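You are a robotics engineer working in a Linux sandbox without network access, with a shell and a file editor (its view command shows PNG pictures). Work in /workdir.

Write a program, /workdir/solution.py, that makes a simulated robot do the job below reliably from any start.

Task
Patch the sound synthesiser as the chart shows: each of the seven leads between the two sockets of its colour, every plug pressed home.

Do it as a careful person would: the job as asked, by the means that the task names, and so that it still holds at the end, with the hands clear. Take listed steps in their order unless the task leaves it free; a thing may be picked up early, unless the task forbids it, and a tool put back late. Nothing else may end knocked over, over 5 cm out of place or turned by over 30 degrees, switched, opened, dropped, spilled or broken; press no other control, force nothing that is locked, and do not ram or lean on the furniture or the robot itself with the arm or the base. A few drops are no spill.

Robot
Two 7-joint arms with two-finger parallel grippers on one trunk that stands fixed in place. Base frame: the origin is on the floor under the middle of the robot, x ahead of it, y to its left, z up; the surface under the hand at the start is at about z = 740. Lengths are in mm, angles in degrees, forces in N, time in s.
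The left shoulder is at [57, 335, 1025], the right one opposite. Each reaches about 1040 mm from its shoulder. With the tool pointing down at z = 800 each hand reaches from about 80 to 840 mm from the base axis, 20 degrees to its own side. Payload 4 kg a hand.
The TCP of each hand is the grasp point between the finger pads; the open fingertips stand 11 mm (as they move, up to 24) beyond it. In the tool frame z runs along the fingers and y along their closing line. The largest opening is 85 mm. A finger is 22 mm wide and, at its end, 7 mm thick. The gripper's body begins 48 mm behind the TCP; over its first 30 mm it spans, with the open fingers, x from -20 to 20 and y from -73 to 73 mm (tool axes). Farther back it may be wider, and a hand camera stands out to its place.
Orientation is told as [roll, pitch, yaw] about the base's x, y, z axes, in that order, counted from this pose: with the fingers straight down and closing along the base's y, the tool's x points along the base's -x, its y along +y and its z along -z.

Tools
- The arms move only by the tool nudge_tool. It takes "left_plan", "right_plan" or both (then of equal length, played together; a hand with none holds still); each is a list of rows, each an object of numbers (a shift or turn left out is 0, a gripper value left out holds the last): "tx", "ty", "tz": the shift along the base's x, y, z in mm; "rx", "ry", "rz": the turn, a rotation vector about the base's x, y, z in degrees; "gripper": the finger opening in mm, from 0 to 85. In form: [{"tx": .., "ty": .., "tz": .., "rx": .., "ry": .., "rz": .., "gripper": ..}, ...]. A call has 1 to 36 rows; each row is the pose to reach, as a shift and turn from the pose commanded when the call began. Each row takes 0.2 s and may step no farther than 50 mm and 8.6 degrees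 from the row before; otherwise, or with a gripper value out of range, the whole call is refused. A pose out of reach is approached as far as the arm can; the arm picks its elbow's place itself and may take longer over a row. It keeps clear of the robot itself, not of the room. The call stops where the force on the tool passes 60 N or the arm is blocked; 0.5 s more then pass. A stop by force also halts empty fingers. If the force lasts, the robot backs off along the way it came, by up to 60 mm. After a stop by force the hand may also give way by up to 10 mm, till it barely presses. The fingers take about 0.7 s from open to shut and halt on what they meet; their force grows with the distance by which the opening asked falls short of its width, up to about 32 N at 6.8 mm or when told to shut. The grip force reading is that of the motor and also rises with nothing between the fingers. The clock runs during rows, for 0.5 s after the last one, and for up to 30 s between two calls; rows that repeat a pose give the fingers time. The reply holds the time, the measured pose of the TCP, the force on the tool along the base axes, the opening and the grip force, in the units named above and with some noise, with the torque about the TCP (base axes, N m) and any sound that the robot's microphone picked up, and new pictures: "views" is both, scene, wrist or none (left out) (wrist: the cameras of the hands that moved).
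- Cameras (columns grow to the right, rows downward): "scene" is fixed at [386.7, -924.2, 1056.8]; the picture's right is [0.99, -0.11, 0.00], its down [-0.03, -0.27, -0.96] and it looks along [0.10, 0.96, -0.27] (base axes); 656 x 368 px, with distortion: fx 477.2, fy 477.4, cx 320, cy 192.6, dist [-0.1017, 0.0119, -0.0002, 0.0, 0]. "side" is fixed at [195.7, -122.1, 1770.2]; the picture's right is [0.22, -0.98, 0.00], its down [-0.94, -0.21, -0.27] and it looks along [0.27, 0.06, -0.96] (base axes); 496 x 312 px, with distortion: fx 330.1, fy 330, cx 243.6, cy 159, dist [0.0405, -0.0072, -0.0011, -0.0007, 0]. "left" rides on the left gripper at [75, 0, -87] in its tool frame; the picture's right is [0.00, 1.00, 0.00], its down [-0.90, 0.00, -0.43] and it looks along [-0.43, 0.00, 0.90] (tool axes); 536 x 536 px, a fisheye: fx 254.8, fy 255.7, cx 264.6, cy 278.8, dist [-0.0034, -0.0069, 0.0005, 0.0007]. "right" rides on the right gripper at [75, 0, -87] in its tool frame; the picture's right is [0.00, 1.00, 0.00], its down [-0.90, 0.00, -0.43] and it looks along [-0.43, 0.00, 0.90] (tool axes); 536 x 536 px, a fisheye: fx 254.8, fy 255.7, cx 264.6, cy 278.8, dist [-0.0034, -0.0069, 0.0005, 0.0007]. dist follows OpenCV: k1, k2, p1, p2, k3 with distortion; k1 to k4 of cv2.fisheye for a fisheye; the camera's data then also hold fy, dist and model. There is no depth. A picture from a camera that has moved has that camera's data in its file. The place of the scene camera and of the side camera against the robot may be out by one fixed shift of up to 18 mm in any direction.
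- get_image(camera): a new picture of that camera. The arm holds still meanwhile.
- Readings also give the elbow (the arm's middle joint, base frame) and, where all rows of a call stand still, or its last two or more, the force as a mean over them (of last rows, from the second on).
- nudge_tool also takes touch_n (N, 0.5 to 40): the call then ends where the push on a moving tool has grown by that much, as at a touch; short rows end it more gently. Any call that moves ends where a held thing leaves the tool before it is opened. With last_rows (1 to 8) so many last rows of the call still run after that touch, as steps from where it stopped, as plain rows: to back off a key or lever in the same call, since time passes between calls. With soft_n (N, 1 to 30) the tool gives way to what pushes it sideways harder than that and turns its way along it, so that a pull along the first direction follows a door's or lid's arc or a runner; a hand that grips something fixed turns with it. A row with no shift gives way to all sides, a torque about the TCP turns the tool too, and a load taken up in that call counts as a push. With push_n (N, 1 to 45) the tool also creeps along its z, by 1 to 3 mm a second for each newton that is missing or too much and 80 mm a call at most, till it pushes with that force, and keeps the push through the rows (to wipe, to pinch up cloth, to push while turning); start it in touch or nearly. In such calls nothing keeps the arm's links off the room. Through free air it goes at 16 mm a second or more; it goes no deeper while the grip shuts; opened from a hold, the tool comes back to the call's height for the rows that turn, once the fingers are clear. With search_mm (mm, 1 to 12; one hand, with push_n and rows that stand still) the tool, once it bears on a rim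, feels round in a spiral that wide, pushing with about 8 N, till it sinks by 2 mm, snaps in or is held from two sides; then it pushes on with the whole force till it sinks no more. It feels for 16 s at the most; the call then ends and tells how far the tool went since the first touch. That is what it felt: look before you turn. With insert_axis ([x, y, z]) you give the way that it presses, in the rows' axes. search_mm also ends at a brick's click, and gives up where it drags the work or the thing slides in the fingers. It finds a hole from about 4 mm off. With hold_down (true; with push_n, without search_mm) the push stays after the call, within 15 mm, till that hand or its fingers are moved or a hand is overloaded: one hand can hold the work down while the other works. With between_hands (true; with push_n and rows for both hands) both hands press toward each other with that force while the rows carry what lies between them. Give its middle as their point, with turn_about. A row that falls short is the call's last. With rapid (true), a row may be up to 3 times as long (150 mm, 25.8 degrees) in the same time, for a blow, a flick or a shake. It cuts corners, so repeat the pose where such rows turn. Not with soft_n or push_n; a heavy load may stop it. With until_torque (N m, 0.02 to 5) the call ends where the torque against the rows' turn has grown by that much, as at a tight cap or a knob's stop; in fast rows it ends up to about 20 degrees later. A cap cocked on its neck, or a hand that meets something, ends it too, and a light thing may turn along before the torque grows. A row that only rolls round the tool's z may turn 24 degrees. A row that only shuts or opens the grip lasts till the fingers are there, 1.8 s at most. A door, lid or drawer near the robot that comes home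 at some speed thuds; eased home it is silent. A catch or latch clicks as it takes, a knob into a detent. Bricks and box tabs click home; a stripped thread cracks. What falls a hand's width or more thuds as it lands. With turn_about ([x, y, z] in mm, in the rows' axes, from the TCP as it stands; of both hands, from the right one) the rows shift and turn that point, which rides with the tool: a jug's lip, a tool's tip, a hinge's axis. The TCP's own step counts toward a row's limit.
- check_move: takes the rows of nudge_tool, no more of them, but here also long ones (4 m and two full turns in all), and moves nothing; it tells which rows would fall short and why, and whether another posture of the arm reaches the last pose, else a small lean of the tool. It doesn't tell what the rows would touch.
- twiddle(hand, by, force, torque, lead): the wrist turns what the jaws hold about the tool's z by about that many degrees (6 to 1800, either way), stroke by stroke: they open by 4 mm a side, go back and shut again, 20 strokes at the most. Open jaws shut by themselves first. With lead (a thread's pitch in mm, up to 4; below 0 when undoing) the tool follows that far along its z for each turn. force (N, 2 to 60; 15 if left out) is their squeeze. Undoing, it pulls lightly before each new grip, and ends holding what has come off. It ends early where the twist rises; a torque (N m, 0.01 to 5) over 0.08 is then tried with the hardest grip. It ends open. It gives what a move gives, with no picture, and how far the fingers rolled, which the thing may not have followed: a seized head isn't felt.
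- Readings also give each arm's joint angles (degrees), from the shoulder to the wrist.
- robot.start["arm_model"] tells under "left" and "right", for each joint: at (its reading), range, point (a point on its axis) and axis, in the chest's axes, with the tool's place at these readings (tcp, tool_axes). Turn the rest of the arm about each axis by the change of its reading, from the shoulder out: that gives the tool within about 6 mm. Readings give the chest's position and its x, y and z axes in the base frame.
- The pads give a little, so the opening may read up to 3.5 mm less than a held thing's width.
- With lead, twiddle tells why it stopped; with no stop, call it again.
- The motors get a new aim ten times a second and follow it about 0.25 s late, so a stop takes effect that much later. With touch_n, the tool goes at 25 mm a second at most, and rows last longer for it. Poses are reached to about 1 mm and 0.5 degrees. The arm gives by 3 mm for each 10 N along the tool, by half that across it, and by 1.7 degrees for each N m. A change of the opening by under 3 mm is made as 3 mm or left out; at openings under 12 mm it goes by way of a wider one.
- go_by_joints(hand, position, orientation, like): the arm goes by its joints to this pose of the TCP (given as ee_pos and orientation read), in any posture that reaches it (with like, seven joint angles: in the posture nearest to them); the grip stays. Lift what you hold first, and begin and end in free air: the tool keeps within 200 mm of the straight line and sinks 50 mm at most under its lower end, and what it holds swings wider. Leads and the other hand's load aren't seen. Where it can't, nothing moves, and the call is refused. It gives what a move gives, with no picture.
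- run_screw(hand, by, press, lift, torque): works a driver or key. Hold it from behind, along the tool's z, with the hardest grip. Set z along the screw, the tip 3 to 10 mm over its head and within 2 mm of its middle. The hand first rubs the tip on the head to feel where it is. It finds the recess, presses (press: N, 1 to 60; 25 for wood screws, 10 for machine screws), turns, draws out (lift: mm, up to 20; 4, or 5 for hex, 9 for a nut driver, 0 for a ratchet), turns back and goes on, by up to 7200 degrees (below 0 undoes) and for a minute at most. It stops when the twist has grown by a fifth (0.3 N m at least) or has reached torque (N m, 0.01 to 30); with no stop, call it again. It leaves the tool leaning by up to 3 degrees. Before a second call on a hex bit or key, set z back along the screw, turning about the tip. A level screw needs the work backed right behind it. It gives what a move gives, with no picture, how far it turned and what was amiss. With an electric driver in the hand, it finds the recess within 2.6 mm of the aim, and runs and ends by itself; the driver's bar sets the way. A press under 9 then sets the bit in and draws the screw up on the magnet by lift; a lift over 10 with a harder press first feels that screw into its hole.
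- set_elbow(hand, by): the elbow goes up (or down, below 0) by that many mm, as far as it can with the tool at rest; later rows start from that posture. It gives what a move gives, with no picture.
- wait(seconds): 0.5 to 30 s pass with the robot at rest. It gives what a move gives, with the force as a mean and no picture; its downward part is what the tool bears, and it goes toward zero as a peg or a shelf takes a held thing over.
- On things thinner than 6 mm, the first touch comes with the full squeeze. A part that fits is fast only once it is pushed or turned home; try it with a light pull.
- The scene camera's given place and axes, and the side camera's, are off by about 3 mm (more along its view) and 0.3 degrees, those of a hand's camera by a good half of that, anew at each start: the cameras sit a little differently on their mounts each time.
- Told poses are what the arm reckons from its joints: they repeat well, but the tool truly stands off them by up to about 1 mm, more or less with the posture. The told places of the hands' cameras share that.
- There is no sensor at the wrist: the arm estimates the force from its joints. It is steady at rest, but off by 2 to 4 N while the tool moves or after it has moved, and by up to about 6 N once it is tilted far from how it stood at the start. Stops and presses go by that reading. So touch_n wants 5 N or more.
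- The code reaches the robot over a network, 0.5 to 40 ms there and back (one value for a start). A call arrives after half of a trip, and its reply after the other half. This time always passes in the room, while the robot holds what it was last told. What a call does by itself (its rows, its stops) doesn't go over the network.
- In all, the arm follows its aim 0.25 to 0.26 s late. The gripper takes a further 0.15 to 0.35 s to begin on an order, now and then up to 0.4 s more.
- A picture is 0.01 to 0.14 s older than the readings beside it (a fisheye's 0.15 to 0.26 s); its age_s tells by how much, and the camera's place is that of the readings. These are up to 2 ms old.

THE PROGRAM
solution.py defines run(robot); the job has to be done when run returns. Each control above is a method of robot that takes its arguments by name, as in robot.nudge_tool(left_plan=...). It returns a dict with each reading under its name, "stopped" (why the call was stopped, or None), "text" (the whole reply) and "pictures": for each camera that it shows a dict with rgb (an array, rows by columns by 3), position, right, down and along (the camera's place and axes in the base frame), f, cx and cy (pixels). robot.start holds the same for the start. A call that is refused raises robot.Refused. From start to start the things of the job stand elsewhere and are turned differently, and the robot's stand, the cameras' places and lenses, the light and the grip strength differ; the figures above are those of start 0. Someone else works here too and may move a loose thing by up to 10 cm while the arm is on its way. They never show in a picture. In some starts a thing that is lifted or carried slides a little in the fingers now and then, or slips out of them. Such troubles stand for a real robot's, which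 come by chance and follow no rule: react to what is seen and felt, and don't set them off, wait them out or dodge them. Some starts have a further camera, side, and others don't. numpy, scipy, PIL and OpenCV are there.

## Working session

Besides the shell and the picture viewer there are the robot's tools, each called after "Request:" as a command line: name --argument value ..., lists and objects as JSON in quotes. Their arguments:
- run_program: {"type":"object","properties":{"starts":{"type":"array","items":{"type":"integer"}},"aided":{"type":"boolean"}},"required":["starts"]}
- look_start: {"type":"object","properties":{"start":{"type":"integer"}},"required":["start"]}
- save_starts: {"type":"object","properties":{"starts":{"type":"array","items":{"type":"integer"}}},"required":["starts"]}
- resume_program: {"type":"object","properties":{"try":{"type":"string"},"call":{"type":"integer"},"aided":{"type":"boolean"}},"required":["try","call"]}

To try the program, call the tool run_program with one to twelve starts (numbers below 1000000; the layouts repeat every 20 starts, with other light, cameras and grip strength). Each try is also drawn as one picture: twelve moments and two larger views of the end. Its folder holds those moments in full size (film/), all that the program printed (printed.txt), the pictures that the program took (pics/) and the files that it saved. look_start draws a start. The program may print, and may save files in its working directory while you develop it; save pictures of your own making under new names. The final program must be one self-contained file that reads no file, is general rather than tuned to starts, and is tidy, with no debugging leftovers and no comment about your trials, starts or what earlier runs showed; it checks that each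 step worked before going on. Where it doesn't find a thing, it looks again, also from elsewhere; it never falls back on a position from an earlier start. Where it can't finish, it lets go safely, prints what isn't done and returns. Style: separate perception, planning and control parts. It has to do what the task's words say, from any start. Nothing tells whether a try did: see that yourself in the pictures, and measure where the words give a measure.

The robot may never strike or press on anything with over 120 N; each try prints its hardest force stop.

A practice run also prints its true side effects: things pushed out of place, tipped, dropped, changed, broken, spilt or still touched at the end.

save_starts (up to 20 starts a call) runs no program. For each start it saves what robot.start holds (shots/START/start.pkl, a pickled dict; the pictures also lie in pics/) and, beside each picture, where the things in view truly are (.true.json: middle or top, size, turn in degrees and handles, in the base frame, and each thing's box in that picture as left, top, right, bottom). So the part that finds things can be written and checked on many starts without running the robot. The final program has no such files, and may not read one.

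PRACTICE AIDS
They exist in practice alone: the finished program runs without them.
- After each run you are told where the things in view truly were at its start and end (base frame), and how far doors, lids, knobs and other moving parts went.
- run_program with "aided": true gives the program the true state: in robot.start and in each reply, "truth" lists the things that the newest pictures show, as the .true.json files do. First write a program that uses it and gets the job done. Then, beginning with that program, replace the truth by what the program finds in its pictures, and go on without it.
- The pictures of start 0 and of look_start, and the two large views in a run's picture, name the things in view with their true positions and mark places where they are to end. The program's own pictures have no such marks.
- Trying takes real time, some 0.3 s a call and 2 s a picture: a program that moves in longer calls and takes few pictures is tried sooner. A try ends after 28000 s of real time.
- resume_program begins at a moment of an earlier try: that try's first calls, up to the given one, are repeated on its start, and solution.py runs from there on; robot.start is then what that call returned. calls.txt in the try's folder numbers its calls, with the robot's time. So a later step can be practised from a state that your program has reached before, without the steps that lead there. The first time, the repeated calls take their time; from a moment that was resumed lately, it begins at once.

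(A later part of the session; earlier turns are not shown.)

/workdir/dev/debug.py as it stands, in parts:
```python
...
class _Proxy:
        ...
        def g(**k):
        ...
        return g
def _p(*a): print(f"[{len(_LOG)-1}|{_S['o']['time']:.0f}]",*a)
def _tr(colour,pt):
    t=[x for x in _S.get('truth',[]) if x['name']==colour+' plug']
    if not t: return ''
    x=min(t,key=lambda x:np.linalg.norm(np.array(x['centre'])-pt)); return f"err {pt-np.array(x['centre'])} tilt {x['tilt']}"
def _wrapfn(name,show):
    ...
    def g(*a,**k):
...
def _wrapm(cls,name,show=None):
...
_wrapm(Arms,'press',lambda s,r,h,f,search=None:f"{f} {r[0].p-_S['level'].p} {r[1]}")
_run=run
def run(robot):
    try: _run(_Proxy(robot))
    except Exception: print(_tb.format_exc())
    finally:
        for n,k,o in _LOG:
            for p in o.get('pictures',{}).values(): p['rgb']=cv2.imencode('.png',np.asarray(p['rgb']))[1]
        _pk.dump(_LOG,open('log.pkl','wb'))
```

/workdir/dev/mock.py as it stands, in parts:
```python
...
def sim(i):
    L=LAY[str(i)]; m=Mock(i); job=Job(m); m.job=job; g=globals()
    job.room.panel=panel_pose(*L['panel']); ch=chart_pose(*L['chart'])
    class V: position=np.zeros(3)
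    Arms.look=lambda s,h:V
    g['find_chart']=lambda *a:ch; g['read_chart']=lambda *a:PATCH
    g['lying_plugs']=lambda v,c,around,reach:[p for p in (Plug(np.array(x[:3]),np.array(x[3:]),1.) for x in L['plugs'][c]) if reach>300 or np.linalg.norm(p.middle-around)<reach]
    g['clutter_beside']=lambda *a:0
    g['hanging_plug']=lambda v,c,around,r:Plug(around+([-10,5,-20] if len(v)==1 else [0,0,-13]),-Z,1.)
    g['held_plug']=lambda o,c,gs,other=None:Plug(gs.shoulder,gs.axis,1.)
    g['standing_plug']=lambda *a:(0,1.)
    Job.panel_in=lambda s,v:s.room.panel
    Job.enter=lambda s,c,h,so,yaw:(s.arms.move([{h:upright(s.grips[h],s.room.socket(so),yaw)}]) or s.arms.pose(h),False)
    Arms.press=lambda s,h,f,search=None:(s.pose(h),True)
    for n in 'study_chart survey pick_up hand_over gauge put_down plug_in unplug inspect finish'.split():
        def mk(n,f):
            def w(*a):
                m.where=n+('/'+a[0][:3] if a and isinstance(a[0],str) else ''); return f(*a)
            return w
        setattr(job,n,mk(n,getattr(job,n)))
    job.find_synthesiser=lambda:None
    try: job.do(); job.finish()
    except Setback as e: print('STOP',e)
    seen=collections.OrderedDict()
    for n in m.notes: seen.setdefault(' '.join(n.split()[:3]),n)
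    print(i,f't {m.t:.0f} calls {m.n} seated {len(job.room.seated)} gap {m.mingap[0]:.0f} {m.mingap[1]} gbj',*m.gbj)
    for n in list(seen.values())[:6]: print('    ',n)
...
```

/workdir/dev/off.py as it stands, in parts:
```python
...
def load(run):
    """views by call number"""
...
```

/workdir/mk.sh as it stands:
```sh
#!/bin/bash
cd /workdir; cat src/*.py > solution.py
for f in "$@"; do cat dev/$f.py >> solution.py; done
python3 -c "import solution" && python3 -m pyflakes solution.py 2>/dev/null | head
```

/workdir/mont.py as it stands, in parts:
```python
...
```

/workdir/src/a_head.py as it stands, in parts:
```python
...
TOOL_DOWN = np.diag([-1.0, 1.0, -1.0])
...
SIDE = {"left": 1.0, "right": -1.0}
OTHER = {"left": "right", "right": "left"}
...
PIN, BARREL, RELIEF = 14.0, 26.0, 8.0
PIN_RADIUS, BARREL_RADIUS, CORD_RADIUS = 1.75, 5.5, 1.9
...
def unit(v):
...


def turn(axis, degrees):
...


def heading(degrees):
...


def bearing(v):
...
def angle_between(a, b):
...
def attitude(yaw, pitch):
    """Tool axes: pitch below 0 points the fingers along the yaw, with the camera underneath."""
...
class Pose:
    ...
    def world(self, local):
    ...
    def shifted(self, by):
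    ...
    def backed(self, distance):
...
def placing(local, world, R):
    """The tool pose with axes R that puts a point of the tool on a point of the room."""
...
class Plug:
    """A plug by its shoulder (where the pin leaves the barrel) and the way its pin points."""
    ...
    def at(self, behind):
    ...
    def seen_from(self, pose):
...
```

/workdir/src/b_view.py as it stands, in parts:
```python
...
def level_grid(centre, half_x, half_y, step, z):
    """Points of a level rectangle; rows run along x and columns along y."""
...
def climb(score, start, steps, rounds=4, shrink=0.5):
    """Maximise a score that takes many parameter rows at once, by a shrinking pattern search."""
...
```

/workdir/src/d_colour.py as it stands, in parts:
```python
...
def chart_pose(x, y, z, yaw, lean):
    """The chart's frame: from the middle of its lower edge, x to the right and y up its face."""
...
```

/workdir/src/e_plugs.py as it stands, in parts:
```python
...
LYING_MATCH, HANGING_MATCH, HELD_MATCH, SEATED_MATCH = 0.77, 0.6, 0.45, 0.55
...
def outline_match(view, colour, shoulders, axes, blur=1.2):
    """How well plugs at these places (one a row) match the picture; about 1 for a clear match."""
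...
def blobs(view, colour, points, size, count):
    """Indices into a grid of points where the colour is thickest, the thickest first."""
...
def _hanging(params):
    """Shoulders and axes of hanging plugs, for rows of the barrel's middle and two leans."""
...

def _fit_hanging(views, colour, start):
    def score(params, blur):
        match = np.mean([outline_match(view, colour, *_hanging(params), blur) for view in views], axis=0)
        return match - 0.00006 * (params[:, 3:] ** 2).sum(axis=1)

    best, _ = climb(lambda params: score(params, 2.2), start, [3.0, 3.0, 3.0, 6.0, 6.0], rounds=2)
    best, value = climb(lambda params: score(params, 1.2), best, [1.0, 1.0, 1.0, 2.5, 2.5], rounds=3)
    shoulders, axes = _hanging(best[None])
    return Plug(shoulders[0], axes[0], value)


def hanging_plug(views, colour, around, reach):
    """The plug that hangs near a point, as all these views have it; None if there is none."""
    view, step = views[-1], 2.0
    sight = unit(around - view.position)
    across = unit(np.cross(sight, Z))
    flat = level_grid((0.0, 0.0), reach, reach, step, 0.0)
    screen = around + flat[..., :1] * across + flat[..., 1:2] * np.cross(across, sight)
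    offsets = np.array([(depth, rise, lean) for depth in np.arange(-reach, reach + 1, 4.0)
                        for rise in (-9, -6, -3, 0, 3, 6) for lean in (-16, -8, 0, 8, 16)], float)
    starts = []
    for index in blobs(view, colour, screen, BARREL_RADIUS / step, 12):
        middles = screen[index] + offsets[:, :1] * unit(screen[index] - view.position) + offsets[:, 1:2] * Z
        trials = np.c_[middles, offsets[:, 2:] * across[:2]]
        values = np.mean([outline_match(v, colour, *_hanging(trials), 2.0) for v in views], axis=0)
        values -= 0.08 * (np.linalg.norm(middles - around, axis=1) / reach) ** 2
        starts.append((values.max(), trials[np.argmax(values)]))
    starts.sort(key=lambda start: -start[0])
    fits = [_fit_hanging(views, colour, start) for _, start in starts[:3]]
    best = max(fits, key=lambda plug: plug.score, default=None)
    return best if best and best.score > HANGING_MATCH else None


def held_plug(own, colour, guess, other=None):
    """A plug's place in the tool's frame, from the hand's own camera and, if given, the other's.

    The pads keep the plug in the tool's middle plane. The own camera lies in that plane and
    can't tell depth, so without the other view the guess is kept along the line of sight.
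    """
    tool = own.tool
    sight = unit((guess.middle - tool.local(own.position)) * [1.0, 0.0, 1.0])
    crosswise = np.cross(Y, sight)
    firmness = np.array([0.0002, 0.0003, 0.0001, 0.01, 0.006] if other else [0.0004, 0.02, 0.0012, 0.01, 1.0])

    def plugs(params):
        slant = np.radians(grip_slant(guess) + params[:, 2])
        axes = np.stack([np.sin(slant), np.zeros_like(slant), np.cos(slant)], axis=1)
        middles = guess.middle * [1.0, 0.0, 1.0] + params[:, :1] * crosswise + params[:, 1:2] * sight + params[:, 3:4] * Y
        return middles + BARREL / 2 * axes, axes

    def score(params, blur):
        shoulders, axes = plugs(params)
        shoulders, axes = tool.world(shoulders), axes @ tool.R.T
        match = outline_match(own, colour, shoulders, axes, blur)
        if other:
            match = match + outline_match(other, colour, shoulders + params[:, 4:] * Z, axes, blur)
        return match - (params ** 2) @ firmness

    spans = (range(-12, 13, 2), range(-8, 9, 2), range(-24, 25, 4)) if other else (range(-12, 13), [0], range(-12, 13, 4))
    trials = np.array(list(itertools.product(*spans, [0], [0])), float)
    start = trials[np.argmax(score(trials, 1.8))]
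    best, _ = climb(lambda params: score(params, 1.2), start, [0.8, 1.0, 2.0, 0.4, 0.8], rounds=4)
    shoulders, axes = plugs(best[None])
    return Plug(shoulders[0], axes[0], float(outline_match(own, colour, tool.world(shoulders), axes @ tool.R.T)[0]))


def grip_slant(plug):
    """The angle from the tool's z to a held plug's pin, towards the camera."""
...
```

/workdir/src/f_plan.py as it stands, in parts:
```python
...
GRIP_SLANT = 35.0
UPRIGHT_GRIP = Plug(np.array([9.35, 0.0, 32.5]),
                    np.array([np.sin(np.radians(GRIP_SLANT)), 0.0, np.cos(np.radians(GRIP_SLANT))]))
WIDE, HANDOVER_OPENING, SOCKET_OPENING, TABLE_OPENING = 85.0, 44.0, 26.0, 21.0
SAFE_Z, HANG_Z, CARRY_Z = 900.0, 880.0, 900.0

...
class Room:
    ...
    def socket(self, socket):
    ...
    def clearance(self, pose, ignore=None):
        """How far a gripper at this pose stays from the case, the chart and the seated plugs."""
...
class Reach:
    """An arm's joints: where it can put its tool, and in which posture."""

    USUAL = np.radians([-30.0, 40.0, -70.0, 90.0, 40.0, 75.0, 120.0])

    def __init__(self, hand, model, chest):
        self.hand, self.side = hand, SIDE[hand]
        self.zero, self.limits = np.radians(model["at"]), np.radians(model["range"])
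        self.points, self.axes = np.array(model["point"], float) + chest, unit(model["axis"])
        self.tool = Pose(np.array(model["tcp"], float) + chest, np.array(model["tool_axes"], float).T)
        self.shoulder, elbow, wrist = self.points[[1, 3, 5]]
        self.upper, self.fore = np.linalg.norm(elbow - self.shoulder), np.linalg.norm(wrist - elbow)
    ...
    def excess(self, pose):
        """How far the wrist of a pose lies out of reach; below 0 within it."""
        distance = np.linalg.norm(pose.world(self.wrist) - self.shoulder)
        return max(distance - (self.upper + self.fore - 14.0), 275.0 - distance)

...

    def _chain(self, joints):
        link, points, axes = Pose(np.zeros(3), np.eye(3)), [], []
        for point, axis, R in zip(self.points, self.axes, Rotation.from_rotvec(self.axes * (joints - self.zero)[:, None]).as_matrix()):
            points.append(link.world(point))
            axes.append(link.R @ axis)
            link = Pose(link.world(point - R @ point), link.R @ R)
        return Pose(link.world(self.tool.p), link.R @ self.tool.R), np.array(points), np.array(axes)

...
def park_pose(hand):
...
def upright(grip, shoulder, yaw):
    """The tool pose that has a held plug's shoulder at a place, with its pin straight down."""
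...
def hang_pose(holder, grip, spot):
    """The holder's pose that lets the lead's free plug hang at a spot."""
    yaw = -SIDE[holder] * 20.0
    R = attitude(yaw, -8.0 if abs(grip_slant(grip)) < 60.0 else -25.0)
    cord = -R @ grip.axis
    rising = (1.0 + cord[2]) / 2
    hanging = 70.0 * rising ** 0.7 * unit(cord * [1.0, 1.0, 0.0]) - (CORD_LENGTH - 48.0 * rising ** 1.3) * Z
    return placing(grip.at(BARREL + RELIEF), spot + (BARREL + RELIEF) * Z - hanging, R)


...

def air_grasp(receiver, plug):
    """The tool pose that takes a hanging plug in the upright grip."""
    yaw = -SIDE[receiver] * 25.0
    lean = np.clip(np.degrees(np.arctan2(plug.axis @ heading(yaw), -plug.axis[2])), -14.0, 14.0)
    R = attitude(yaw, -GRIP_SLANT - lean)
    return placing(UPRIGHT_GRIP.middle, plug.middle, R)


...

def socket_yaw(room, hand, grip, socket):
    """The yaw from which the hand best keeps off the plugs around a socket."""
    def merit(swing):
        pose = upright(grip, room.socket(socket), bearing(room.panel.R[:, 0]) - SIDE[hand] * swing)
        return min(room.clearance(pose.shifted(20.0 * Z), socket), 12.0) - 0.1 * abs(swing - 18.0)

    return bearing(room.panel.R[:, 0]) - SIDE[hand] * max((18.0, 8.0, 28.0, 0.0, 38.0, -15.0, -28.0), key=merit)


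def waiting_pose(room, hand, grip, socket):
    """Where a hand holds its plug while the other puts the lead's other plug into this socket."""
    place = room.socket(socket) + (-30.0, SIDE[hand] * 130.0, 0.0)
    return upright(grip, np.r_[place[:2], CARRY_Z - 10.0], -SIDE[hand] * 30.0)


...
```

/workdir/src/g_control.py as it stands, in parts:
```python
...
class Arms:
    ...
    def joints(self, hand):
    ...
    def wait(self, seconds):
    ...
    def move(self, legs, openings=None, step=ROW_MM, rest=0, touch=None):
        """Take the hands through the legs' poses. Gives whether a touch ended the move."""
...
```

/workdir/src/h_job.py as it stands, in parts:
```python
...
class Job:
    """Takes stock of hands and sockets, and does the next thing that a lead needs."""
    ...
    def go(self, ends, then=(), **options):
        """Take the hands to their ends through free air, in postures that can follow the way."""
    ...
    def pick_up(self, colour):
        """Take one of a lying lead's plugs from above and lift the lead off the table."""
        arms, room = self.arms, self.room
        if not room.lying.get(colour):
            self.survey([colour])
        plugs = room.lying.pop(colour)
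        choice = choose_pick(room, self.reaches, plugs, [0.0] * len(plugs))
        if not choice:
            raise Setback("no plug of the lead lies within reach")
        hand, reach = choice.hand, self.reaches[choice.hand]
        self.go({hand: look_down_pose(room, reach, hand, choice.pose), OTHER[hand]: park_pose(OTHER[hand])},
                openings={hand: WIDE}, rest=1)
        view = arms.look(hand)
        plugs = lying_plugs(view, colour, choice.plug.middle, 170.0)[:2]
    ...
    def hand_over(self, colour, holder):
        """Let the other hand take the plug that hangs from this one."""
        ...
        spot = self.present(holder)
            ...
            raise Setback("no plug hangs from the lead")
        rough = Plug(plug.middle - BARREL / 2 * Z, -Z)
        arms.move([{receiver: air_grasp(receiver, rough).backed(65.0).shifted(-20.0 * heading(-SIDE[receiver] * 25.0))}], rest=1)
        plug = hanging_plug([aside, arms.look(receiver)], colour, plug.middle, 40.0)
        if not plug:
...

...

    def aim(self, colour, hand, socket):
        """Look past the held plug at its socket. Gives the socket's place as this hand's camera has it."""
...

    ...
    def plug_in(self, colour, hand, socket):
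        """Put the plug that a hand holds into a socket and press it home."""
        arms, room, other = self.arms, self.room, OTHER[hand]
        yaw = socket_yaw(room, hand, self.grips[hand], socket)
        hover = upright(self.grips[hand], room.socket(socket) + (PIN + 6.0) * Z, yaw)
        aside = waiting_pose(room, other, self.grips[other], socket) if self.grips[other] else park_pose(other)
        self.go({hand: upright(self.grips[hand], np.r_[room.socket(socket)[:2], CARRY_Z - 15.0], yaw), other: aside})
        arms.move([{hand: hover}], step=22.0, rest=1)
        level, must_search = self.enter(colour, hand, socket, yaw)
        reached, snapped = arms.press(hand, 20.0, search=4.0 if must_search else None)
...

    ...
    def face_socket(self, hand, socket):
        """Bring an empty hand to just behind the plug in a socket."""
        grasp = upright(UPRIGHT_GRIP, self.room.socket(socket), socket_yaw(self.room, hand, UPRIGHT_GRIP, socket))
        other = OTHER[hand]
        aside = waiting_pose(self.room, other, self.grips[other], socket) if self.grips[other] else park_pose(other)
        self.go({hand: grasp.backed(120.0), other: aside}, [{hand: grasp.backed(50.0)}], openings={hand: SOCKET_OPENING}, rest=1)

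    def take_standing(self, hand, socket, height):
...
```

View /workdir/v/a.png

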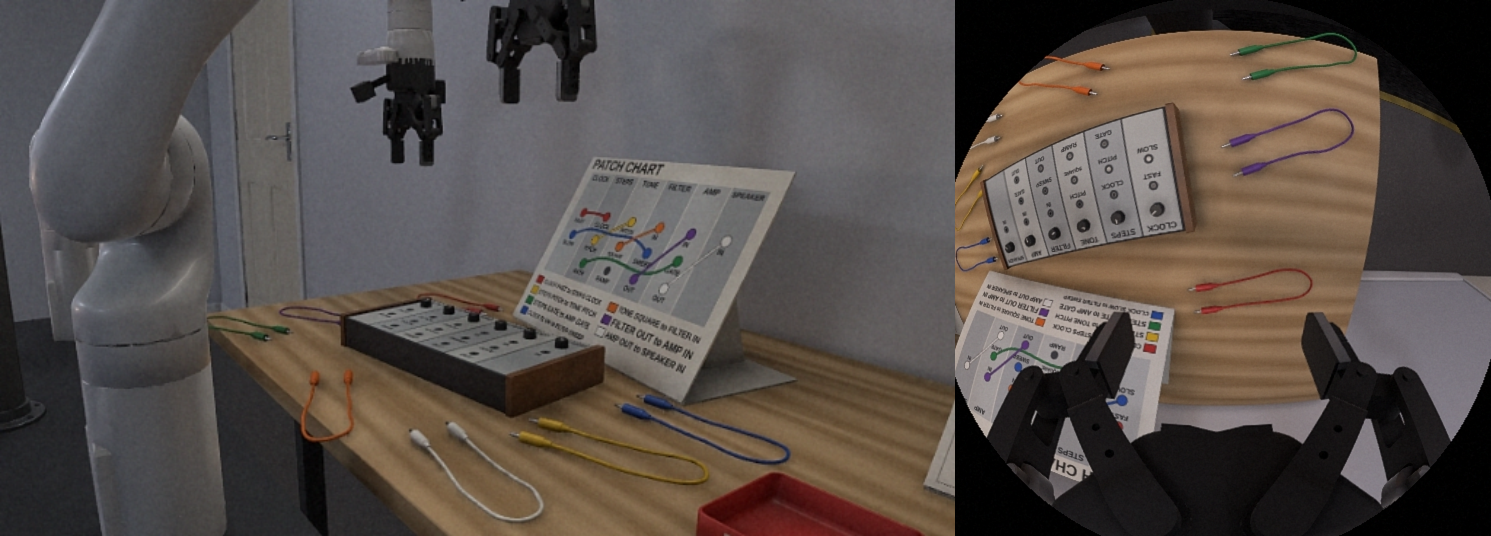

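```bash
cd /workdir && python3 - <<'E'
s=open('src/f_plan.py').read()
s=s.replace('''def socket_yaw(room, hand, grip, socket):
    """The yaw from which the hand best keeps off the plugs around a socket."""
    def merit(swing):
        pose = upright(grip, room.socket(socket), bearing(room.panel.R[:, 0]) - SIDE[hand] * swing)
        return min(room.clearance(pose.shifted(20.0 * Z), socket), 12.0) - 0.1 * abs(swing - 18.0)

    return bearing(room.panel.R[:, 0]) - SIDE[hand] * max((18.0, 8.0, 28.0, 0.0, 38.0, -15.0, -28.0), key=merit)


def waiting_pose(room, hand, grip, socket):
    """Where a hand holds its plug while the other puts the lead's other plug into this socket."""
    place = room.socket(socket) + (-30.0, SIDE[hand] * 130.0, 0.0)
    return upright(grip, np.r_[place[:2], CARRY_Z - 10.0], -SIDE[hand] * 30.0)
''','''def socket_yaw(room, reach, grip, socket):
    """The yaw from which a hand reaches a socket and best keeps off the plugs around it."""
    yaws = bearing(room.panel.R[:, 0]) - reach.side * np.arange(-36.0, 37.0, 6.0)

    def merit(yaw):
        pose = upright(grip, room.socket(socket), yaw)
        return (min(room.clearance(pose.shifted(20.0 * Z), socket), 12.0) - 0.1 * abs(yaw + reach.side * 18.0)
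                - 0.3 * max(reach.excess(pose), 0.0))

    return max(yaws, key=merit)


def waiting_pose(room, reach, grip, socket, yaw):
    """Where a hand holds its plug while the other, at this yaw, works at a socket."""
    swing = max(reach.side * yaw - 10.0, 0.0) - min(reach.side * yaw - 10.0, 0.0) * 0.0
    place = room.socket(socket) + (-10.0, reach.side * 130.0, 0.0)
    return reach.eased_out(upright(grip, np.r_[place[:2], CARRY_Z - 10.0], -reach.side * 30.0))
''')
s=s.replace('''    swing = max(reach.side * yaw - 10.0, 0.0) - min(reach.side * yaw - 10.0, 0.0) * 0.0
    place = room.socket(socket) + (-10.0, reach.side * 130.0, 0.0)
    return reach.eased_out(upright(grip, np.r_[place[:2], CARRY_Z - 10.0], -reach.side * 30.0))
''','''    away = np.clip(-reach.side * yaw + 45.0, 25.0, 70.0)
    place = room.socket(socket) + (-20.0, reach.side * 130.0, 0.0)
    return reach.pushed_out(upright(grip, np.r_[place[:2], CARRY_Z - 10.0], -reach.side * away))
''')
s=s.replace('''    def _chain(self''','''    def pushed_out(self, pose):
        """The pose, moved ahead as far as it takes to unfold the arm."""
        while np.linalg.norm(pose.world(self.wrist) - self.shoulder) < self.NEAREST:
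            pose = pose.shifted(5.0 * X)
        return pose

    def _chain(self''')
s=s.replace("275.0 - distance","self.NEAREST - distance").replace("    USUAL = np","    NEAREST = 275.0\n    USUAL = np")
s=s.replace('''    yaw = -SIDE[receiver] * 25.0
    lean = np.clip(np.degrees(np.arctan2(plug.axis @ heading(yaw), -plug.axis[2])), -14.0, 14.0)
    R = attitude(yaw, -GRIP_SLANT - lean)
    return placing(UPRIGHT_GRIP.middle, plug.middle, R)
''','''    def leans(swing):
        forward = heading(-SIDE[receiver] * swing)
        return np.degrees(np.arctan2([plug.axis @ forward, plug.axis @ np.cross(Z, forward)], -plug.axis[2]))

    swing = min(np.arange(10.0, 51.0, 5.0), key=lambda swing: max(abs(leans(swing)[0] - 5.0) - 15.0, 0.0) + 0.1 * abs(swing - 25.0))
    yaw = -SIDE[receiver] * swing
    R = turn(heading(yaw), np.clip(leans(swing)[1], -20.0, 20.0)) @ attitude(yaw, -GRIP_SLANT)
    slant = grip_slant(plug.seen_from(Pose(plug.middle, R)))
    return placing(UPRIGHT_GRIP.middle, plug.middle, R @ turn(Y, np.clip(slant - GRIP_SLANT, -30.0, 22.0)))
''')
open('src/f_plan.py','w').write(s)

s=open('src/h_job.py').read()
s=s.replace('''        arms, room, other = self.arms, self.room, OTHER[hand]
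        yaw = socket_yaw(room, hand, self.grips[hand], socket)
        hover = upright(self.grips[hand], room.socket(socket) + (PIN + 6.0) * Z, yaw)
        aside = waiting_pose(room, other, self.grips[other], socket) if self.grips[other] else park_pose(other)
        self.go({hand: upright(self.grips[hand], np.r_[room.socket(socket)[:2], CARRY_Z - 15.0], yaw), other: aside})
        arms.move([{hand: hover}], step=22.0, rest=1)
''','''        arms, room = self.arms, self.room
        yaw = socket_yaw(room, self.reaches[hand], self.grips[hand], socket)
        hover = upright(self.grips[hand], room.socket(socket) + (PIN + 6.0) * Z, yaw)
        self.go({hand: hover, **self.aside(OTHER[hand], socket, yaw)}, rest=1)
''')
s=s.replace('''        grasp = upright(UPRIGHT_GRIP, self.room.socket(socket), socket_yaw(self.room, hand, UPRIGHT_GRIP, socket))
        other = OTHER[hand]
        aside = waiting_pose(self.room, other, self.grips[other], socket) if self.grips[other] else park_pose(other)
        self.go({hand: grasp.backed(120.0), other: aside}, [{hand: grasp.backed(50.0)}], openings={hand: SOCKET_OPENING}, rest=1)
''','''        yaw = socket_yaw(self.room, self.reaches[hand], UPRIGHT_GRIP, socket)
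        grasp = upright(UPRIGHT_GRIP, self.room.socket(socket), yaw)
        self.go({hand: grasp.backed(100.0), **self.aside(OTHER[hand], socket, yaw)}, [{hand: grasp.backed(50.0)}],
                openings={hand: SOCKET_OPENING}, rest=1)
''')
s=s.replace('''    def aim(self''','''    def aside(self, hand, socket, yaw):
        """Where a hand waits while the other works at a socket."""
        grip = self.grips[hand]
        return {hand: waiting_pose(self.room, self.reaches[hand], grip, socket, yaw) if grip else park_pose(hand)}

    def aim(self''')
s=s.replace('''        rough = Plug(plug.middle - BARREL / 2 * Z, -Z)
        arms.move([{receiver: air_grasp(receiver, rough).backed(65.0).shifted(-20.0 * heading(-SIDE[receiver] * 25.0))}], rest=1)
''','''        arms.move([{receiver: front_look(receiver, plug.middle)}], rest=1)
''')
open('src/h_job.py','w').write(s)
s=open('src/f_plan.py').read()
s=s.replace('''def air_grasp(''','''def front_look(receiver, middle):
    """A pose for the second look at a hanging plug, from where the hand will come."""
    yaw = -SIDE[receiver] * 20.0
    return upright(UPRIGHT_GRIP, middle - 65.0 * heading(yaw) + 30.0 * Z, yaw)


def air_grasp(''')
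open('src/f_plan.py','w').write(s)

s=open('src/e_plugs.py').read()
a=s.index('def _fit_hanging'); b=s.index('def held_plug')
s=s[:a]+'''def _fit_hanging(views, colour, start):
    def score(params, blur):
        match = np.mean([outline_match(view, colour, *_hanging(params), blur) for view in views], axis=0)
        return match - 0.00004 / len(views) ** 2 * (params[:, 3:] ** 2).sum(axis=1)

    leans = np.array([(0, 0, 0, a, b) for a in range(-45, 46, 9) for b in range(-45, 46, 9)], float)
    best = np.array(start, float)
    for _ in range(2):
        trials = np.vstack([best, best * [1, 1, 1, 0, 0] + leans])
        best, _ = climb(lambda params: score(params, 2.2), trials[np.argmax(score(trials, 2.2))], [3.0, 3.0, 3.0, 6.0, 6.0], rounds=2)
    best, value = climb(lambda params: score(params, 1.2), best, [1.0, 1.0, 1.0, 2.5, 2.5], rounds=3)
    shoulders, axes = _hanging(best[None])
    return Plug(shoulders[0], axes[0], value)


def hanging_plug(views, colour, around, reach):
    """The plug that hangs near a point, as all these views have it; None if there is none."""
    view, step = views[-1], 2.0
    sight = unit(around - view.position)
    across = unit(np.cross(sight, Z))
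    flat = level_grid((0.0, 0.0), reach, reach, step, 0.0)
    screen = around + flat[..., :1] * across + flat[..., 1:2] * np.cross(across, sight)
    offsets = np.array([(depth, rise, lean) for depth in np.arange(-reach, reach + 1, 4.0)
                        for rise in (-9, -6, -3, 0, 3, 6) for lean in range(-36, 37, 12)], float)
    starts = []
    for index in blobs(view, colour, screen, BARREL_RADIUS / step, 12):
        middles = screen[index] + offsets[:, :1] * unit(screen[index] - view.position) + offsets[:, 1:2] * Z
        trials = np.c_[middles, offsets[:, 2:] * across[:2]]
        values = np.mean([outline_match(v, colour, *_hanging(trials), 2.0) for v in views], axis=0)
        values -= 0.08 * (np.linalg.norm(middles - around, axis=1) / reach) ** 2
        starts.append((values.max(), trials[np.argmax(values)]))
    starts.sort(key=lambda start: -start[0])
    fits = [_fit_hanging(views, colour, start) for _, start in starts[:3]]
    best = max(fits, key=lambda plug: plug.score, default=None)
    return best if best and best.score > HANGING_MATCH else None


'''+s[b:]
s=s.replace("range(-24, 25, 4))","range(-12, 13, 3))").replace("[0.0002, 0.0003, 0.0001, 0.01, 0.006]","[0.0002, 0.001, 0.0004, 0.01, 0.006]")
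open('src/e_plugs.py','w').write(s)

s=open('dev/debug.py').read()
s=s.replace('''def _p(*a): print(f"[{len(_LOG)-1}|{_S['o']['time']:.0f}]",*a)''','''_TF=[]
def _p(*a): _TF.append(' '.join(map(str,(f"[{len(_LOG)-1}|{_S['o']['time']:.0f}]",)+a)))
_print=print
def print(*a): _p('>>',*a); _print(f"[{len(_LOG)-1}]",*[str(x)[:110] if 'Traceback' not in str(x) else x for x in a])''')
s=s.replace("        _pk.dump(_LOG","        open('trace.txt','w').write('\\n'.join(_TF)+'\\n')\n        _pk.dump(_LOG")
s=s.replace('''tilt {x['tilt']}"''','''tilt {x['tilt']}/{x['yaw']:.0f}"''')
s=s.replace("_run=run","_wrapm(Arms,'take_posture',lambda s,r,h,j:f\"{h} {np.degrees(j).round()} -> {np.degrees(s.joints(h)).round()}\")\n_run=run")
open('dev/debug.py','w').write(s)
s=open('dev/mock.py').read()
s=s.replace("np.array(x[:3]),np.array(x[3:]),1.)","np.array(x[:3]),np.array(x[3:]) if c in('purple','white') else np.cross(Z,x[3:]),1.)")
s=s.replace("ch=chart_pose(*L['chart'])","ch=chart_pose(*L['chart']) if i!=9 else chart_pose(*job.room.panel.world((171,-87,-45)),-10,27)")
open('dev/mock.py','w').write(s)
E
cat > dev/swing.py <<'E'
_present=Job.present
def _pres(s,holder):
    spot=_present(s,holder); out=[]
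    for k in range(9):
        o=s.arms.robot.wait(seconds=0.5); s.arms.state=o
        o=s.arms.robot.get_image(camera=OTHER[holder]) if k==0 else o
        t=[x for x in o.get('truth',[]) if x['name'].endswith('plug')]
        if t: x=min(t,key=lambda x:np.linalg.norm(np.array(x['centre'])-spot)); out.append(f"{np.round(x['centre']-spot).astype(int)}{x['tilt']}")
    _p('  swing',*out)
    return spot
Job.present=_pres
E
(python3 dev/mock.py 0 1 3 4 9 > /tmp/m1.txt 2>&1 & python3 dev/mock.py 10 12 13 17 > /tmp/m2.txt 2>&1; wait); cat /tmp/m1.txt /tmp/m2.txt | uniq -c | sed 's/gbj.*//' | cut -c1-200 | head -40; python3 - <<'E'
exec(open('/workdir/dev/off.py').read())
for ax in ([0,0,-1],[.3,0,-1],[-.3,0,-1],[0,.3,-1],[0,-.8,-1],[.8,0,-1],[-.8,0,-1]):
    p=Plug(np.array([450,0,880.]),unit(ax)); g=air_grasp('left',p); l=p.seen_from(g)
    print(ax,l.shoulder,l.axis,round(grip_slant(l)),Rotation.from_matrix(g.R@TOOL_DOWN.T).as_euler('xyz',degrees=True))
log,view=load('012_start5')
for a,b in ((50,52),(59,61),(74,76),(82,84),(94,96),(98,100)):
    t=min([x for x in view(b).truth if x['name']=='yellow plug'],key=lambda x:x['centre'][2]); t0=time.time()
    p1=hanging_plug([view(a)],'yellow',np.array(t['centre'])+[40,40,10],110.)
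    p=hanging_plug([view(a),view(b)],'yellow',p1.middle,40.)
    print(a,p1.at(10)-t['centre'],round(p1.score,2),p and (p.at(10)-t['centre'],round(p.score,2),round(angle_between(p.axis,-Z)),round(bearing(p.axis))),t['tilt'],t['yaw'],round(time.time()-t0,1))
E
```

```text
      1 0 t 337 calls 200 seated 14 gap 36 plug_in/gre 
      1 1 t 328 calls 197 seated 14 gap 35 plug_in/yel 
      1 3 t 348 calls 199 seated 14 gap 37 plug_in/blu 
      1 4 t 342 calls 200 seated 14 gap 34 plug_in/pur 
      1 9 t 339 calls 197 seated 14 gap 35 plug_in/pur 
      1 10 t 336 calls 198 seated 14 gap 36 plug_in/gre 
      1 12 t 342 calls 199 seated 14 gap 36 plug_in/blu 
      1 13 t 333 calls 197 seated 14 gap 34 plug_in/ora 
      1 17 t 347 calls 203 seated 14 gap 36 plug_in/gre 
[0, 0, -1] [ 9.35  0.   32.5 ] [0.57 0.   0.82] 35 [ -0. -35. -25.]
[0.3, 0, -1] [ 9.35  0.   32.5 ] [ 0.57 -0.    0.82] 35 [ 11.18 -49.55 -33.55]
[-0.3, 0, -1] [ 9.35 -0.   32.5 ] [ 0.57 -0.    0.82] 35 [-14.16 -23.7  -44.21]
[0, 0.3, -1] [ 9.35  0.   32.5 ] [0.57 0.   0.82] 35 [ 17.12 -26.96 -32.95]
[0, -0.8, -1] [ 9.08 -3.44 32.12] [ 0.55 -0.26  0.79] 35 [-29.98 -46.81  -2.18]
[0.8, 0, -1] [ 9.22  2.37 32.32] [0.56 0.18 0.81] 35 [ 35.33 -53.74 -79.75]
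[-0.8, 0, -1] [ 9.6  -2.37 32.04] [ 0.59 -0.18  0.78] 37 [-20.48 -12.2  -45.49]
50 [-2.57 12.78 -2.69] 0.98 (array([ 2.36, -0.3 , -1.21]), 0.79, 5, -20) 4 -150.0 0.4
59 [ 10.13  31.97 -20.58] 0.91 (array([ 1.78,  0.22, -1.29]), 0.94, 19, -113) 20 -124.0 0.5
74 [ 11.43 -44.38 -26.57] 0.93 (array([10.96,  1.35, -7.68]), 0.8, 33, -103) 44 -140.0 0.3
82 [ 19.03 -36.61 -33.69] 0.94 (array([ 18.92, -23.48, -26.96]), 0.63, 23, -118) 50 168.0 0.3
94 [  0.51 -67.54 -33.31] 0.98 None 38 156.0 0.3
98 [ -0.05 -63.38 -31.52] 1.0 None 38 156.0 0.2
```

```bash
cd /workdir && python3 - <<'E'
s=open('src/e_plugs.py').read()
s=s.replace('''def _fit_hanging(views, colour, start):
    def score(params, blur):
        match = np.mean([outline_match(view, colour, *_hanging(params), blur) for view in views], axis=0)
        return match - 0.00004 / len(views) ** 2 * (params[:, 3:] ** 2).sum(axis=1)
''','''def _fit_hanging(views, colour, start, height):
    def score(params, blur):
        match = np.mean([outline_match(view, colour, *_hanging(params), blur) for view in views], axis=0)
        doubt = 0.00002 * (params[:, 3:] ** 2).sum(axis=1) + 0.00006 * (params[:, 2] - height) ** 2
        return match - (doubt if len(views) == 1 else 0.05 * doubt)
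''').replace("_fit_hanging(views, colour, start) for","_fit_hanging(views, colour, start, around[2]) for")
open('src/e_plugs.py','w').write(s)
s=open('src/h_job.py').read()
s=s.replace("colour, plug.middle, 40.0)","colour, plug.middle, 80.0)")
open('src/h_job.py','w').write(s)
s=open('src/f_plan.py').read()
s=s.replace('''    return placing(grip.at(BARREL + RELIEF), spot + (BARREL + RELIEF) * Z - hanging, R)''','''    return placing(grip.at(BARREL + RELIEF), spot + (BARREL / 2 + RELIEF) * Z - hanging, R)''').replace("SAFE_Z, HANG_Z, CARRY_Z = 900.0, 880.0, 900.0","SAFE_Z, HANG_Z, CARRY_Z = 900.0, 890.0, 900.0")
open('src/f_plan.py','w').write(s)
E
python3 - <<'E'
exec(open('/workdir/dev/off.py').read())
log,view=load('012_start5')
for a,b in ((50,52),(59,61),(74,76),(82,84),(94,96),(98,100)):
    t=min([x for x in view(b).truth if x['name']=='yellow plug'],key=lambda x:x['centre'][2]); t0=time.time()
    p1=hanging_plug([view(a)],'yellow',np.array(t['centre'])+[40,40,5],110.)
    p=hanging_plug([view(a),view(b)],'yellow',p1.middle,80.)
    print(a,p1.at(10)-t['centre'],round(p1.score,2),p and (p.at(10)-t['centre'],round(p.score,2),round(angle_between(p.axis,-Z)),round(bearing(p.axis))),t['tilt'],t['yaw'],round(time.time()-t0,1))
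E
./mk.sh debug two swing
```

```text
50 [-4.35 18.66  1.29] 0.97 (array([ 2.43, -0.37, -1.14]), 0.79, 4, -21) 4 -150.0 0.5
59 [ 11.74  37.6  -24.26] 0.85 (array([ 1.72,  0.24, -1.19]), 0.94, 19, -113) 20 -124.0 0.5
74 [ 11.17 -42.6  -25.94] 0.89 (array([11.01,  1.5 , -7.64]), 0.81, 33, -103) 44 -140.0 0.4
82 [ 18.79 -28.76 -30.34] 0.89 (array([ 22.85, -17.53, -13.48]), 0.67, 53, -87) 50 168.0 0.5
94 [  0.15 -48.86 -24.48] 0.96 (array([-0.46, -0.3 , -2.06]), 0.88, 38, -108) 38 156.0 0.4
98 [ -0.06 -50.34 -25.16] 0.97 (array([-0.66, -0.34, -1.89]), 0.9, 38, -108) 38 156.0 0.4
```

Request:
run_program --starts '[1,2,5,7]' --aided true

```text
start 1: the program ran to its end; ended at 208 s after 163 calls; force stops 0; side effects: none; picture: runs/013_start1/film.png
truly, at the start (base frame, mm): red patch lead middle [561.0, 233.0, 742.0]; red plug middle [520.0, 138.0, 746.0], turned 169.0 degrees; red plug middle [561.0, 129.0, 746.0], turned -11.0 degrees; yellow patch lead middle [394.0, -481.0, 742.0]; yellow plug middle [394.0, -376.0, 746.0], turned 168.0 degrees; yellow plug middle [436.0, -385.0, 746.0], turned 168.0 degrees; green patch lead middle [336.0, 207.0, 742.0]; green plug middle [260.0, 136.0, 746.0], turned -37.0 degrees; green plug middle [294.0, 112.0, 746.0], turned -37.0 degrees; blue patch lead middle [566.0, -419.0, 742.0]; blue plug middle [497.0, -341.0, 746.0], turned 30.0 degrees; blue plug middle [533.0, -320.0, 746.0], turned 30.0 degrees; orange patch lead middle [301.0, -72.0, 742.0]; orange plug middle [254.0, 22.0, 746.0], turned -165.0 degrees; orange plug middle [295.0, 32.0, 746.0], turned -165.0 degrees; purple patch lead middle [416.0, 264.0, 743.0]
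truly, at the end (base frame, mm): red patch lead middle [527.0, 36.0, 863.0]; red plug middle [479.0, -9.0, 795.0], turned 161.0 degrees; red plug middle [482.0, 45.0, 795.0], turned 136.0 degrees; yellow patch lead middle [516.0, -28.0, 838.0]; yellow plug middle [445.0, -8.0, 795.0], turned -166.0 degrees; yellow plug middle [477.0, -63.0, 795.0], turned -136.0 degrees; green patch lead middle [336.0, 207.0, 742.0]; green plug middle [260.0, 136.0, 746.0], turned -37.0 degrees; green plug middle [294.0, 112.0, 746.0], turned -37.0 degrees; blue patch lead middle [566.0, -419.0, 742.0]; blue plug middle [497.0, -341.0, 746.0], turned 30.0 degrees; blue plug middle [533.0, -320.0, 746.0], turned 30.0 degrees; orange patch lead middle [301.0, -72.0, 742.0]; orange plug middle [254.0, 22.0, 746.0], turned -165.0 degrees; orange plug middle [295.0, 32.0, 746.0], turned -165.0 degrees; purple patch lead middle [416.0, 264.0, 743.0]
[163] Not patched: orange, blue, purple, green, white

start 2: the program ran to its end; ended at 283 s after 223 calls; force stops 0; side effects: none; picture: runs/013_start2/film.png
truly, at the start (base frame, mm): red patch lead middle [631.0, 322.0, 742.0]; red plug middle [608.0, 220.0, 746.0], turned 179.0 degrees; red plug middle [650.0, 220.0, 746.0], turned -1.0 degrees; yellow patch lead middle [453.0, -277.0, 742.0]; yellow plug middle [456.0, -172.0, 746.0], turned 167.0 degrees; yellow plug middle [497.0, -182.0, 746.0], turned 166.0 degrees; green patch lead middle [465.0, 334.0, 742.0]; green plug middle [447.0, 231.0, 746.0], turned 1.0 degrees; green plug middle [489.0, 232.0, 746.0], turned 1.0 degrees; blue patch lead middle [715.0, -417.0, 742.0]; blue plug middle [660.0, -328.0, 746.0], turned 20.0 degrees; blue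 plug middle [699.0, -314.0, 746.0], turned 20.0 degrees; orange patch lead middle [443.0, 7.0, 742.0]; orange plug middle [459.0, 111.0, 746.0], turned 159.0 degrees; orange plug middle [498.0, 96.0, 746.0], turned 160.0 degrees; purple patch lead middle [543.0, 287.0, 742.0]
truly, at the end (base frame, mm): red patch lead middle [684.0, 80.0, 862.0]; red plug middle [639.0, 34.0, 795.0], turned 162.0 degrees; red plug middle [637.0, 88.0, 795.0], turned 144.0 degrees; yellow patch lead middle [547.0, 191.0, 750.0]; yellow plug middle [652.0, 189.0, 749.0], turned -174.0 degrees; yellow plug middle [534.0, 132.0, 747.0], turned -51.0 degrees; green patch lead middle [465.0, 334.0, 742.0]; green plug middle [447.0, 231.0, 746.0], turned 1.0 degrees; green plug middle [489.0, 232.0, 746.0], turned -1.0 degrees; blue patch lead middle [715.0, -417.0, 742.0]; blue plug middle [660.0, -328.0, 746.0], turned 20.0 degrees; blue plug middle [699.0, -314.0, 746.0], turned 20.0 degrees; orange patch lead middle [443.0, 7.0, 742.0]; orange plug middle [459.0, 111.0, 746.0], turned 159.0 degrees; orange plug middle [498.0, 96.0, 746.0], turned 160.0 degrees; purple patch lead middle [543.0, 287.0, 742.0]
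[122] yellow lead: the right hand fell short by 50 mm and 5 degrees
[137] yellow lead: the right hand fell short by 52 mm and 7 degrees
[152] yellow lead: the right hand fell short by 51 mm and 7 degrees
[167] yellow lead: the right hand fell short by 51 mm and 7 degrees
[182] yellow lead: the right hand fell short by 51 mm and 7 degrees
[197] yellow lead: the right hand fell short by 49 mm and 5 degrees
[212] yellow lead: the right hand fell short by 48 mm and 5 degrees
[213] The right arm keeps its posture: it found no way there; nothing moved
[222] Not patched: yellow, orange, blue, purple, green, white

start 5: the program ran to its end; ended at 322 s after 247 calls; force stops 0; side effects: none; picture: runs/013_start5/film.png
truly, at the start (base frame, mm): red patch lead middle [480.0, 235.0, 743.0]; red plug middle [532.0, 140.0, 746.0], turned 73.0 degrees; red plug middle [563.0, 175.0, 746.0], turned 132.0 degrees; yellow patch lead middle [417.0, -344.0, 742.0]; yellow plug middle [355.0, -261.0, 746.0], turned -155.0 degrees; yellow plug middle [393.0, -243.0, 746.0], turned -155.0 degrees; green patch lead middle [312.0, 262.0, 742.0]; green plug middle [278.0, 164.0, 746.0], turned -7.0 degrees; green plug middle [320.0, 158.0, 746.0], turned -7.0 degrees; blue patch lead middle [589.0, -440.0, 742.0]; blue plug middle [557.0, -341.0, 746.0], turned 6.0 degrees; blue plug middle [599.0, -336.0, 746.0], turned 6.0 degrees; orange patch lead middle [379.0, -184.0, 742.0]; orange plug middle [354.0, -108.0, 746.0], turned -141.0 degrees; orange plug middle [386.0, -82.0, 746.0], turned 40.0 degrees; purple patch lead middle [495.0, 222.0, 744.0]
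truly, at the end (base frame, mm): red patch lead middle [586.0, 20.0, 863.0]; red plug middle [537.0, -25.0, 795.0], turned 167.0 degrees; red plug middle [541.0, 28.0, 795.0], turned 133.0 degrees; yellow patch lead middle [458.0, 146.0, 751.0]; yellow plug middle [574.0, 139.0, 748.0], turned 152.0 degrees; yellow plug middle [426.0, 80.0, 749.0], turned -69.0 degrees; green patch lead middle [312.0, 262.0, 742.0]; green plug middle [278.0, 164.0, 746.0], turned -7.0 degrees; green plug middle [320.0, 158.0, 746.0], turned -7.0 degrees; blue patch lead middle [589.0, -440.0, 742.0]; blue plug middle [557.0, -341.0, 746.0], turned 6.0 degrees; blue plug middle [599.0, -336.0, 746.0], turned 6.0 degrees; orange patch lead middle [380.0, -183.0, 742.0]; orange plug middle [355.0, -107.0, 746.0], turned -137.0 degrees; orange plug middle [386.0, -83.0, 746.0], turned -153.0 degrees; purple patch lead middle [487.0, 223.0, 742.0]
[15] red lead: stopped in row 7 (left hand): the held thing left the tool; the commanded pose is now the measured o
[146] yellow lead: the right hand fell short by 50 mm and 5 degrees
[161] yellow lead: the right hand fell short by 46 mm and 3 degrees
[176] yellow lead: the right hand fell short by 48 mm and 4 degrees
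[193] yellow lead: the right hand fell short by 50 mm and 5 degrees
[208] yellow lead: the right hand fell short by 49 mm and 6 degrees
[223] yellow lead: the right hand fell short by 48 mm and 5 degrees
[238] yellow lead: the right hand fell short by 48 mm and 5 degrees
[247] Not patched: yellow, orange, blue, purple, green, white

start 7: the program ran to its end; ended at 295 s after 231 calls; force stops 0; side effects: none; picture: runs/013_start7/film.png
truly, at the start (base frame, mm): red patch lead middle [632.0, 403.0, 742.0]; red plug middle [579.0, 314.0, 746.0], turned 161.0 degrees; red plug middle [619.0, 300.0, 746.0], turned -19.0 degrees; yellow patch lead middle [402.0, -215.0, 743.0]; yellow plug middle [371.0, -115.0, 746.0], turned -178.0 degrees; yellow plug middle [413.0, -114.0, 746.0], turned 1.0 degrees; green patch lead middle [357.0, 371.0, 743.0]; green plug middle [363.0, 270.0, 746.0], turned 167.0 degrees; green plug middle [404.0, 274.0, 746.0], turned -163.0 degrees; blue patch lead middle [556.0, -329.0, 742.0]; blue plug middle [556.0, -225.0, 746.0], turned -12.0 degrees; blue plug middle [597.0, -233.0, 746.0], turned -12.0 degrees; orange patch lead middle [370.0, -39.0, 742.0]; orange plug middle [331.0, 60.0, 746.0], turned -178.0 degrees; orange plug middle [372.0, 62.0, 746.0], turned 3.0 degrees; purple patch lead middle [363.0, 286.0, 742.0]
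truly, at the end (base frame, mm): red patch lead middle [539.0, -204.0, 753.0]; red plug middle [644.0, -269.0, 747.0], turned -160.0 degrees; red plug middle [453.0, -235.0, 746.0], turned -141.0 degrees; yellow patch lead middle [594.0, 99.0, 844.0]; yellow plug middle [522.0, 124.0, 795.0], turned -159.0 degrees; yellow plug middle [561.0, 74.0, 795.0], turned -146.0 degrees; green patch lead middle [357.0, 371.0, 743.0]; green plug middle [363.0, 270.0, 746.0], turned 167.0 degrees; green plug middle [404.0, 274.0, 746.0], turned -163.0 degrees; blue patch lead middle [556.0, -329.0, 742.0]; blue plug middle [556.0, -225.0, 746.0], turned -11.0 degrees; blue plug middle [597.0, -233.0, 746.0], turned 168.0 degrees; orange patch lead middle [370.0, -39.0, 742.0]; orange plug middle [331.0, 60.0, 746.0], turned -178.0 degrees; orange plug middle [372.0, 62.0, 746.0], turned 3.0 degrees; purple patch lead middle [363.0, 286.0, 742.0]
[51] red lead: the left hand fell short by 51 mm and 7 degrees
[66] red lead: the left hand fell short by 49 mm and 6 degrees
[81] red lead: the left hand fell short by 48 mm and 5 degrees
[96] red lead: the left hand fell short by 48 mm and 8 degrees
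[111] red lead: the left hand fell short by 50 mm and 7 degrees
[128] red lead: the left hand fell short by 50 mm and 7 degrees
[143] red lead: the left hand fell short by 49 mm and 7 degrees
[231] Not patched: red, orange, blue, purple, green, white
```

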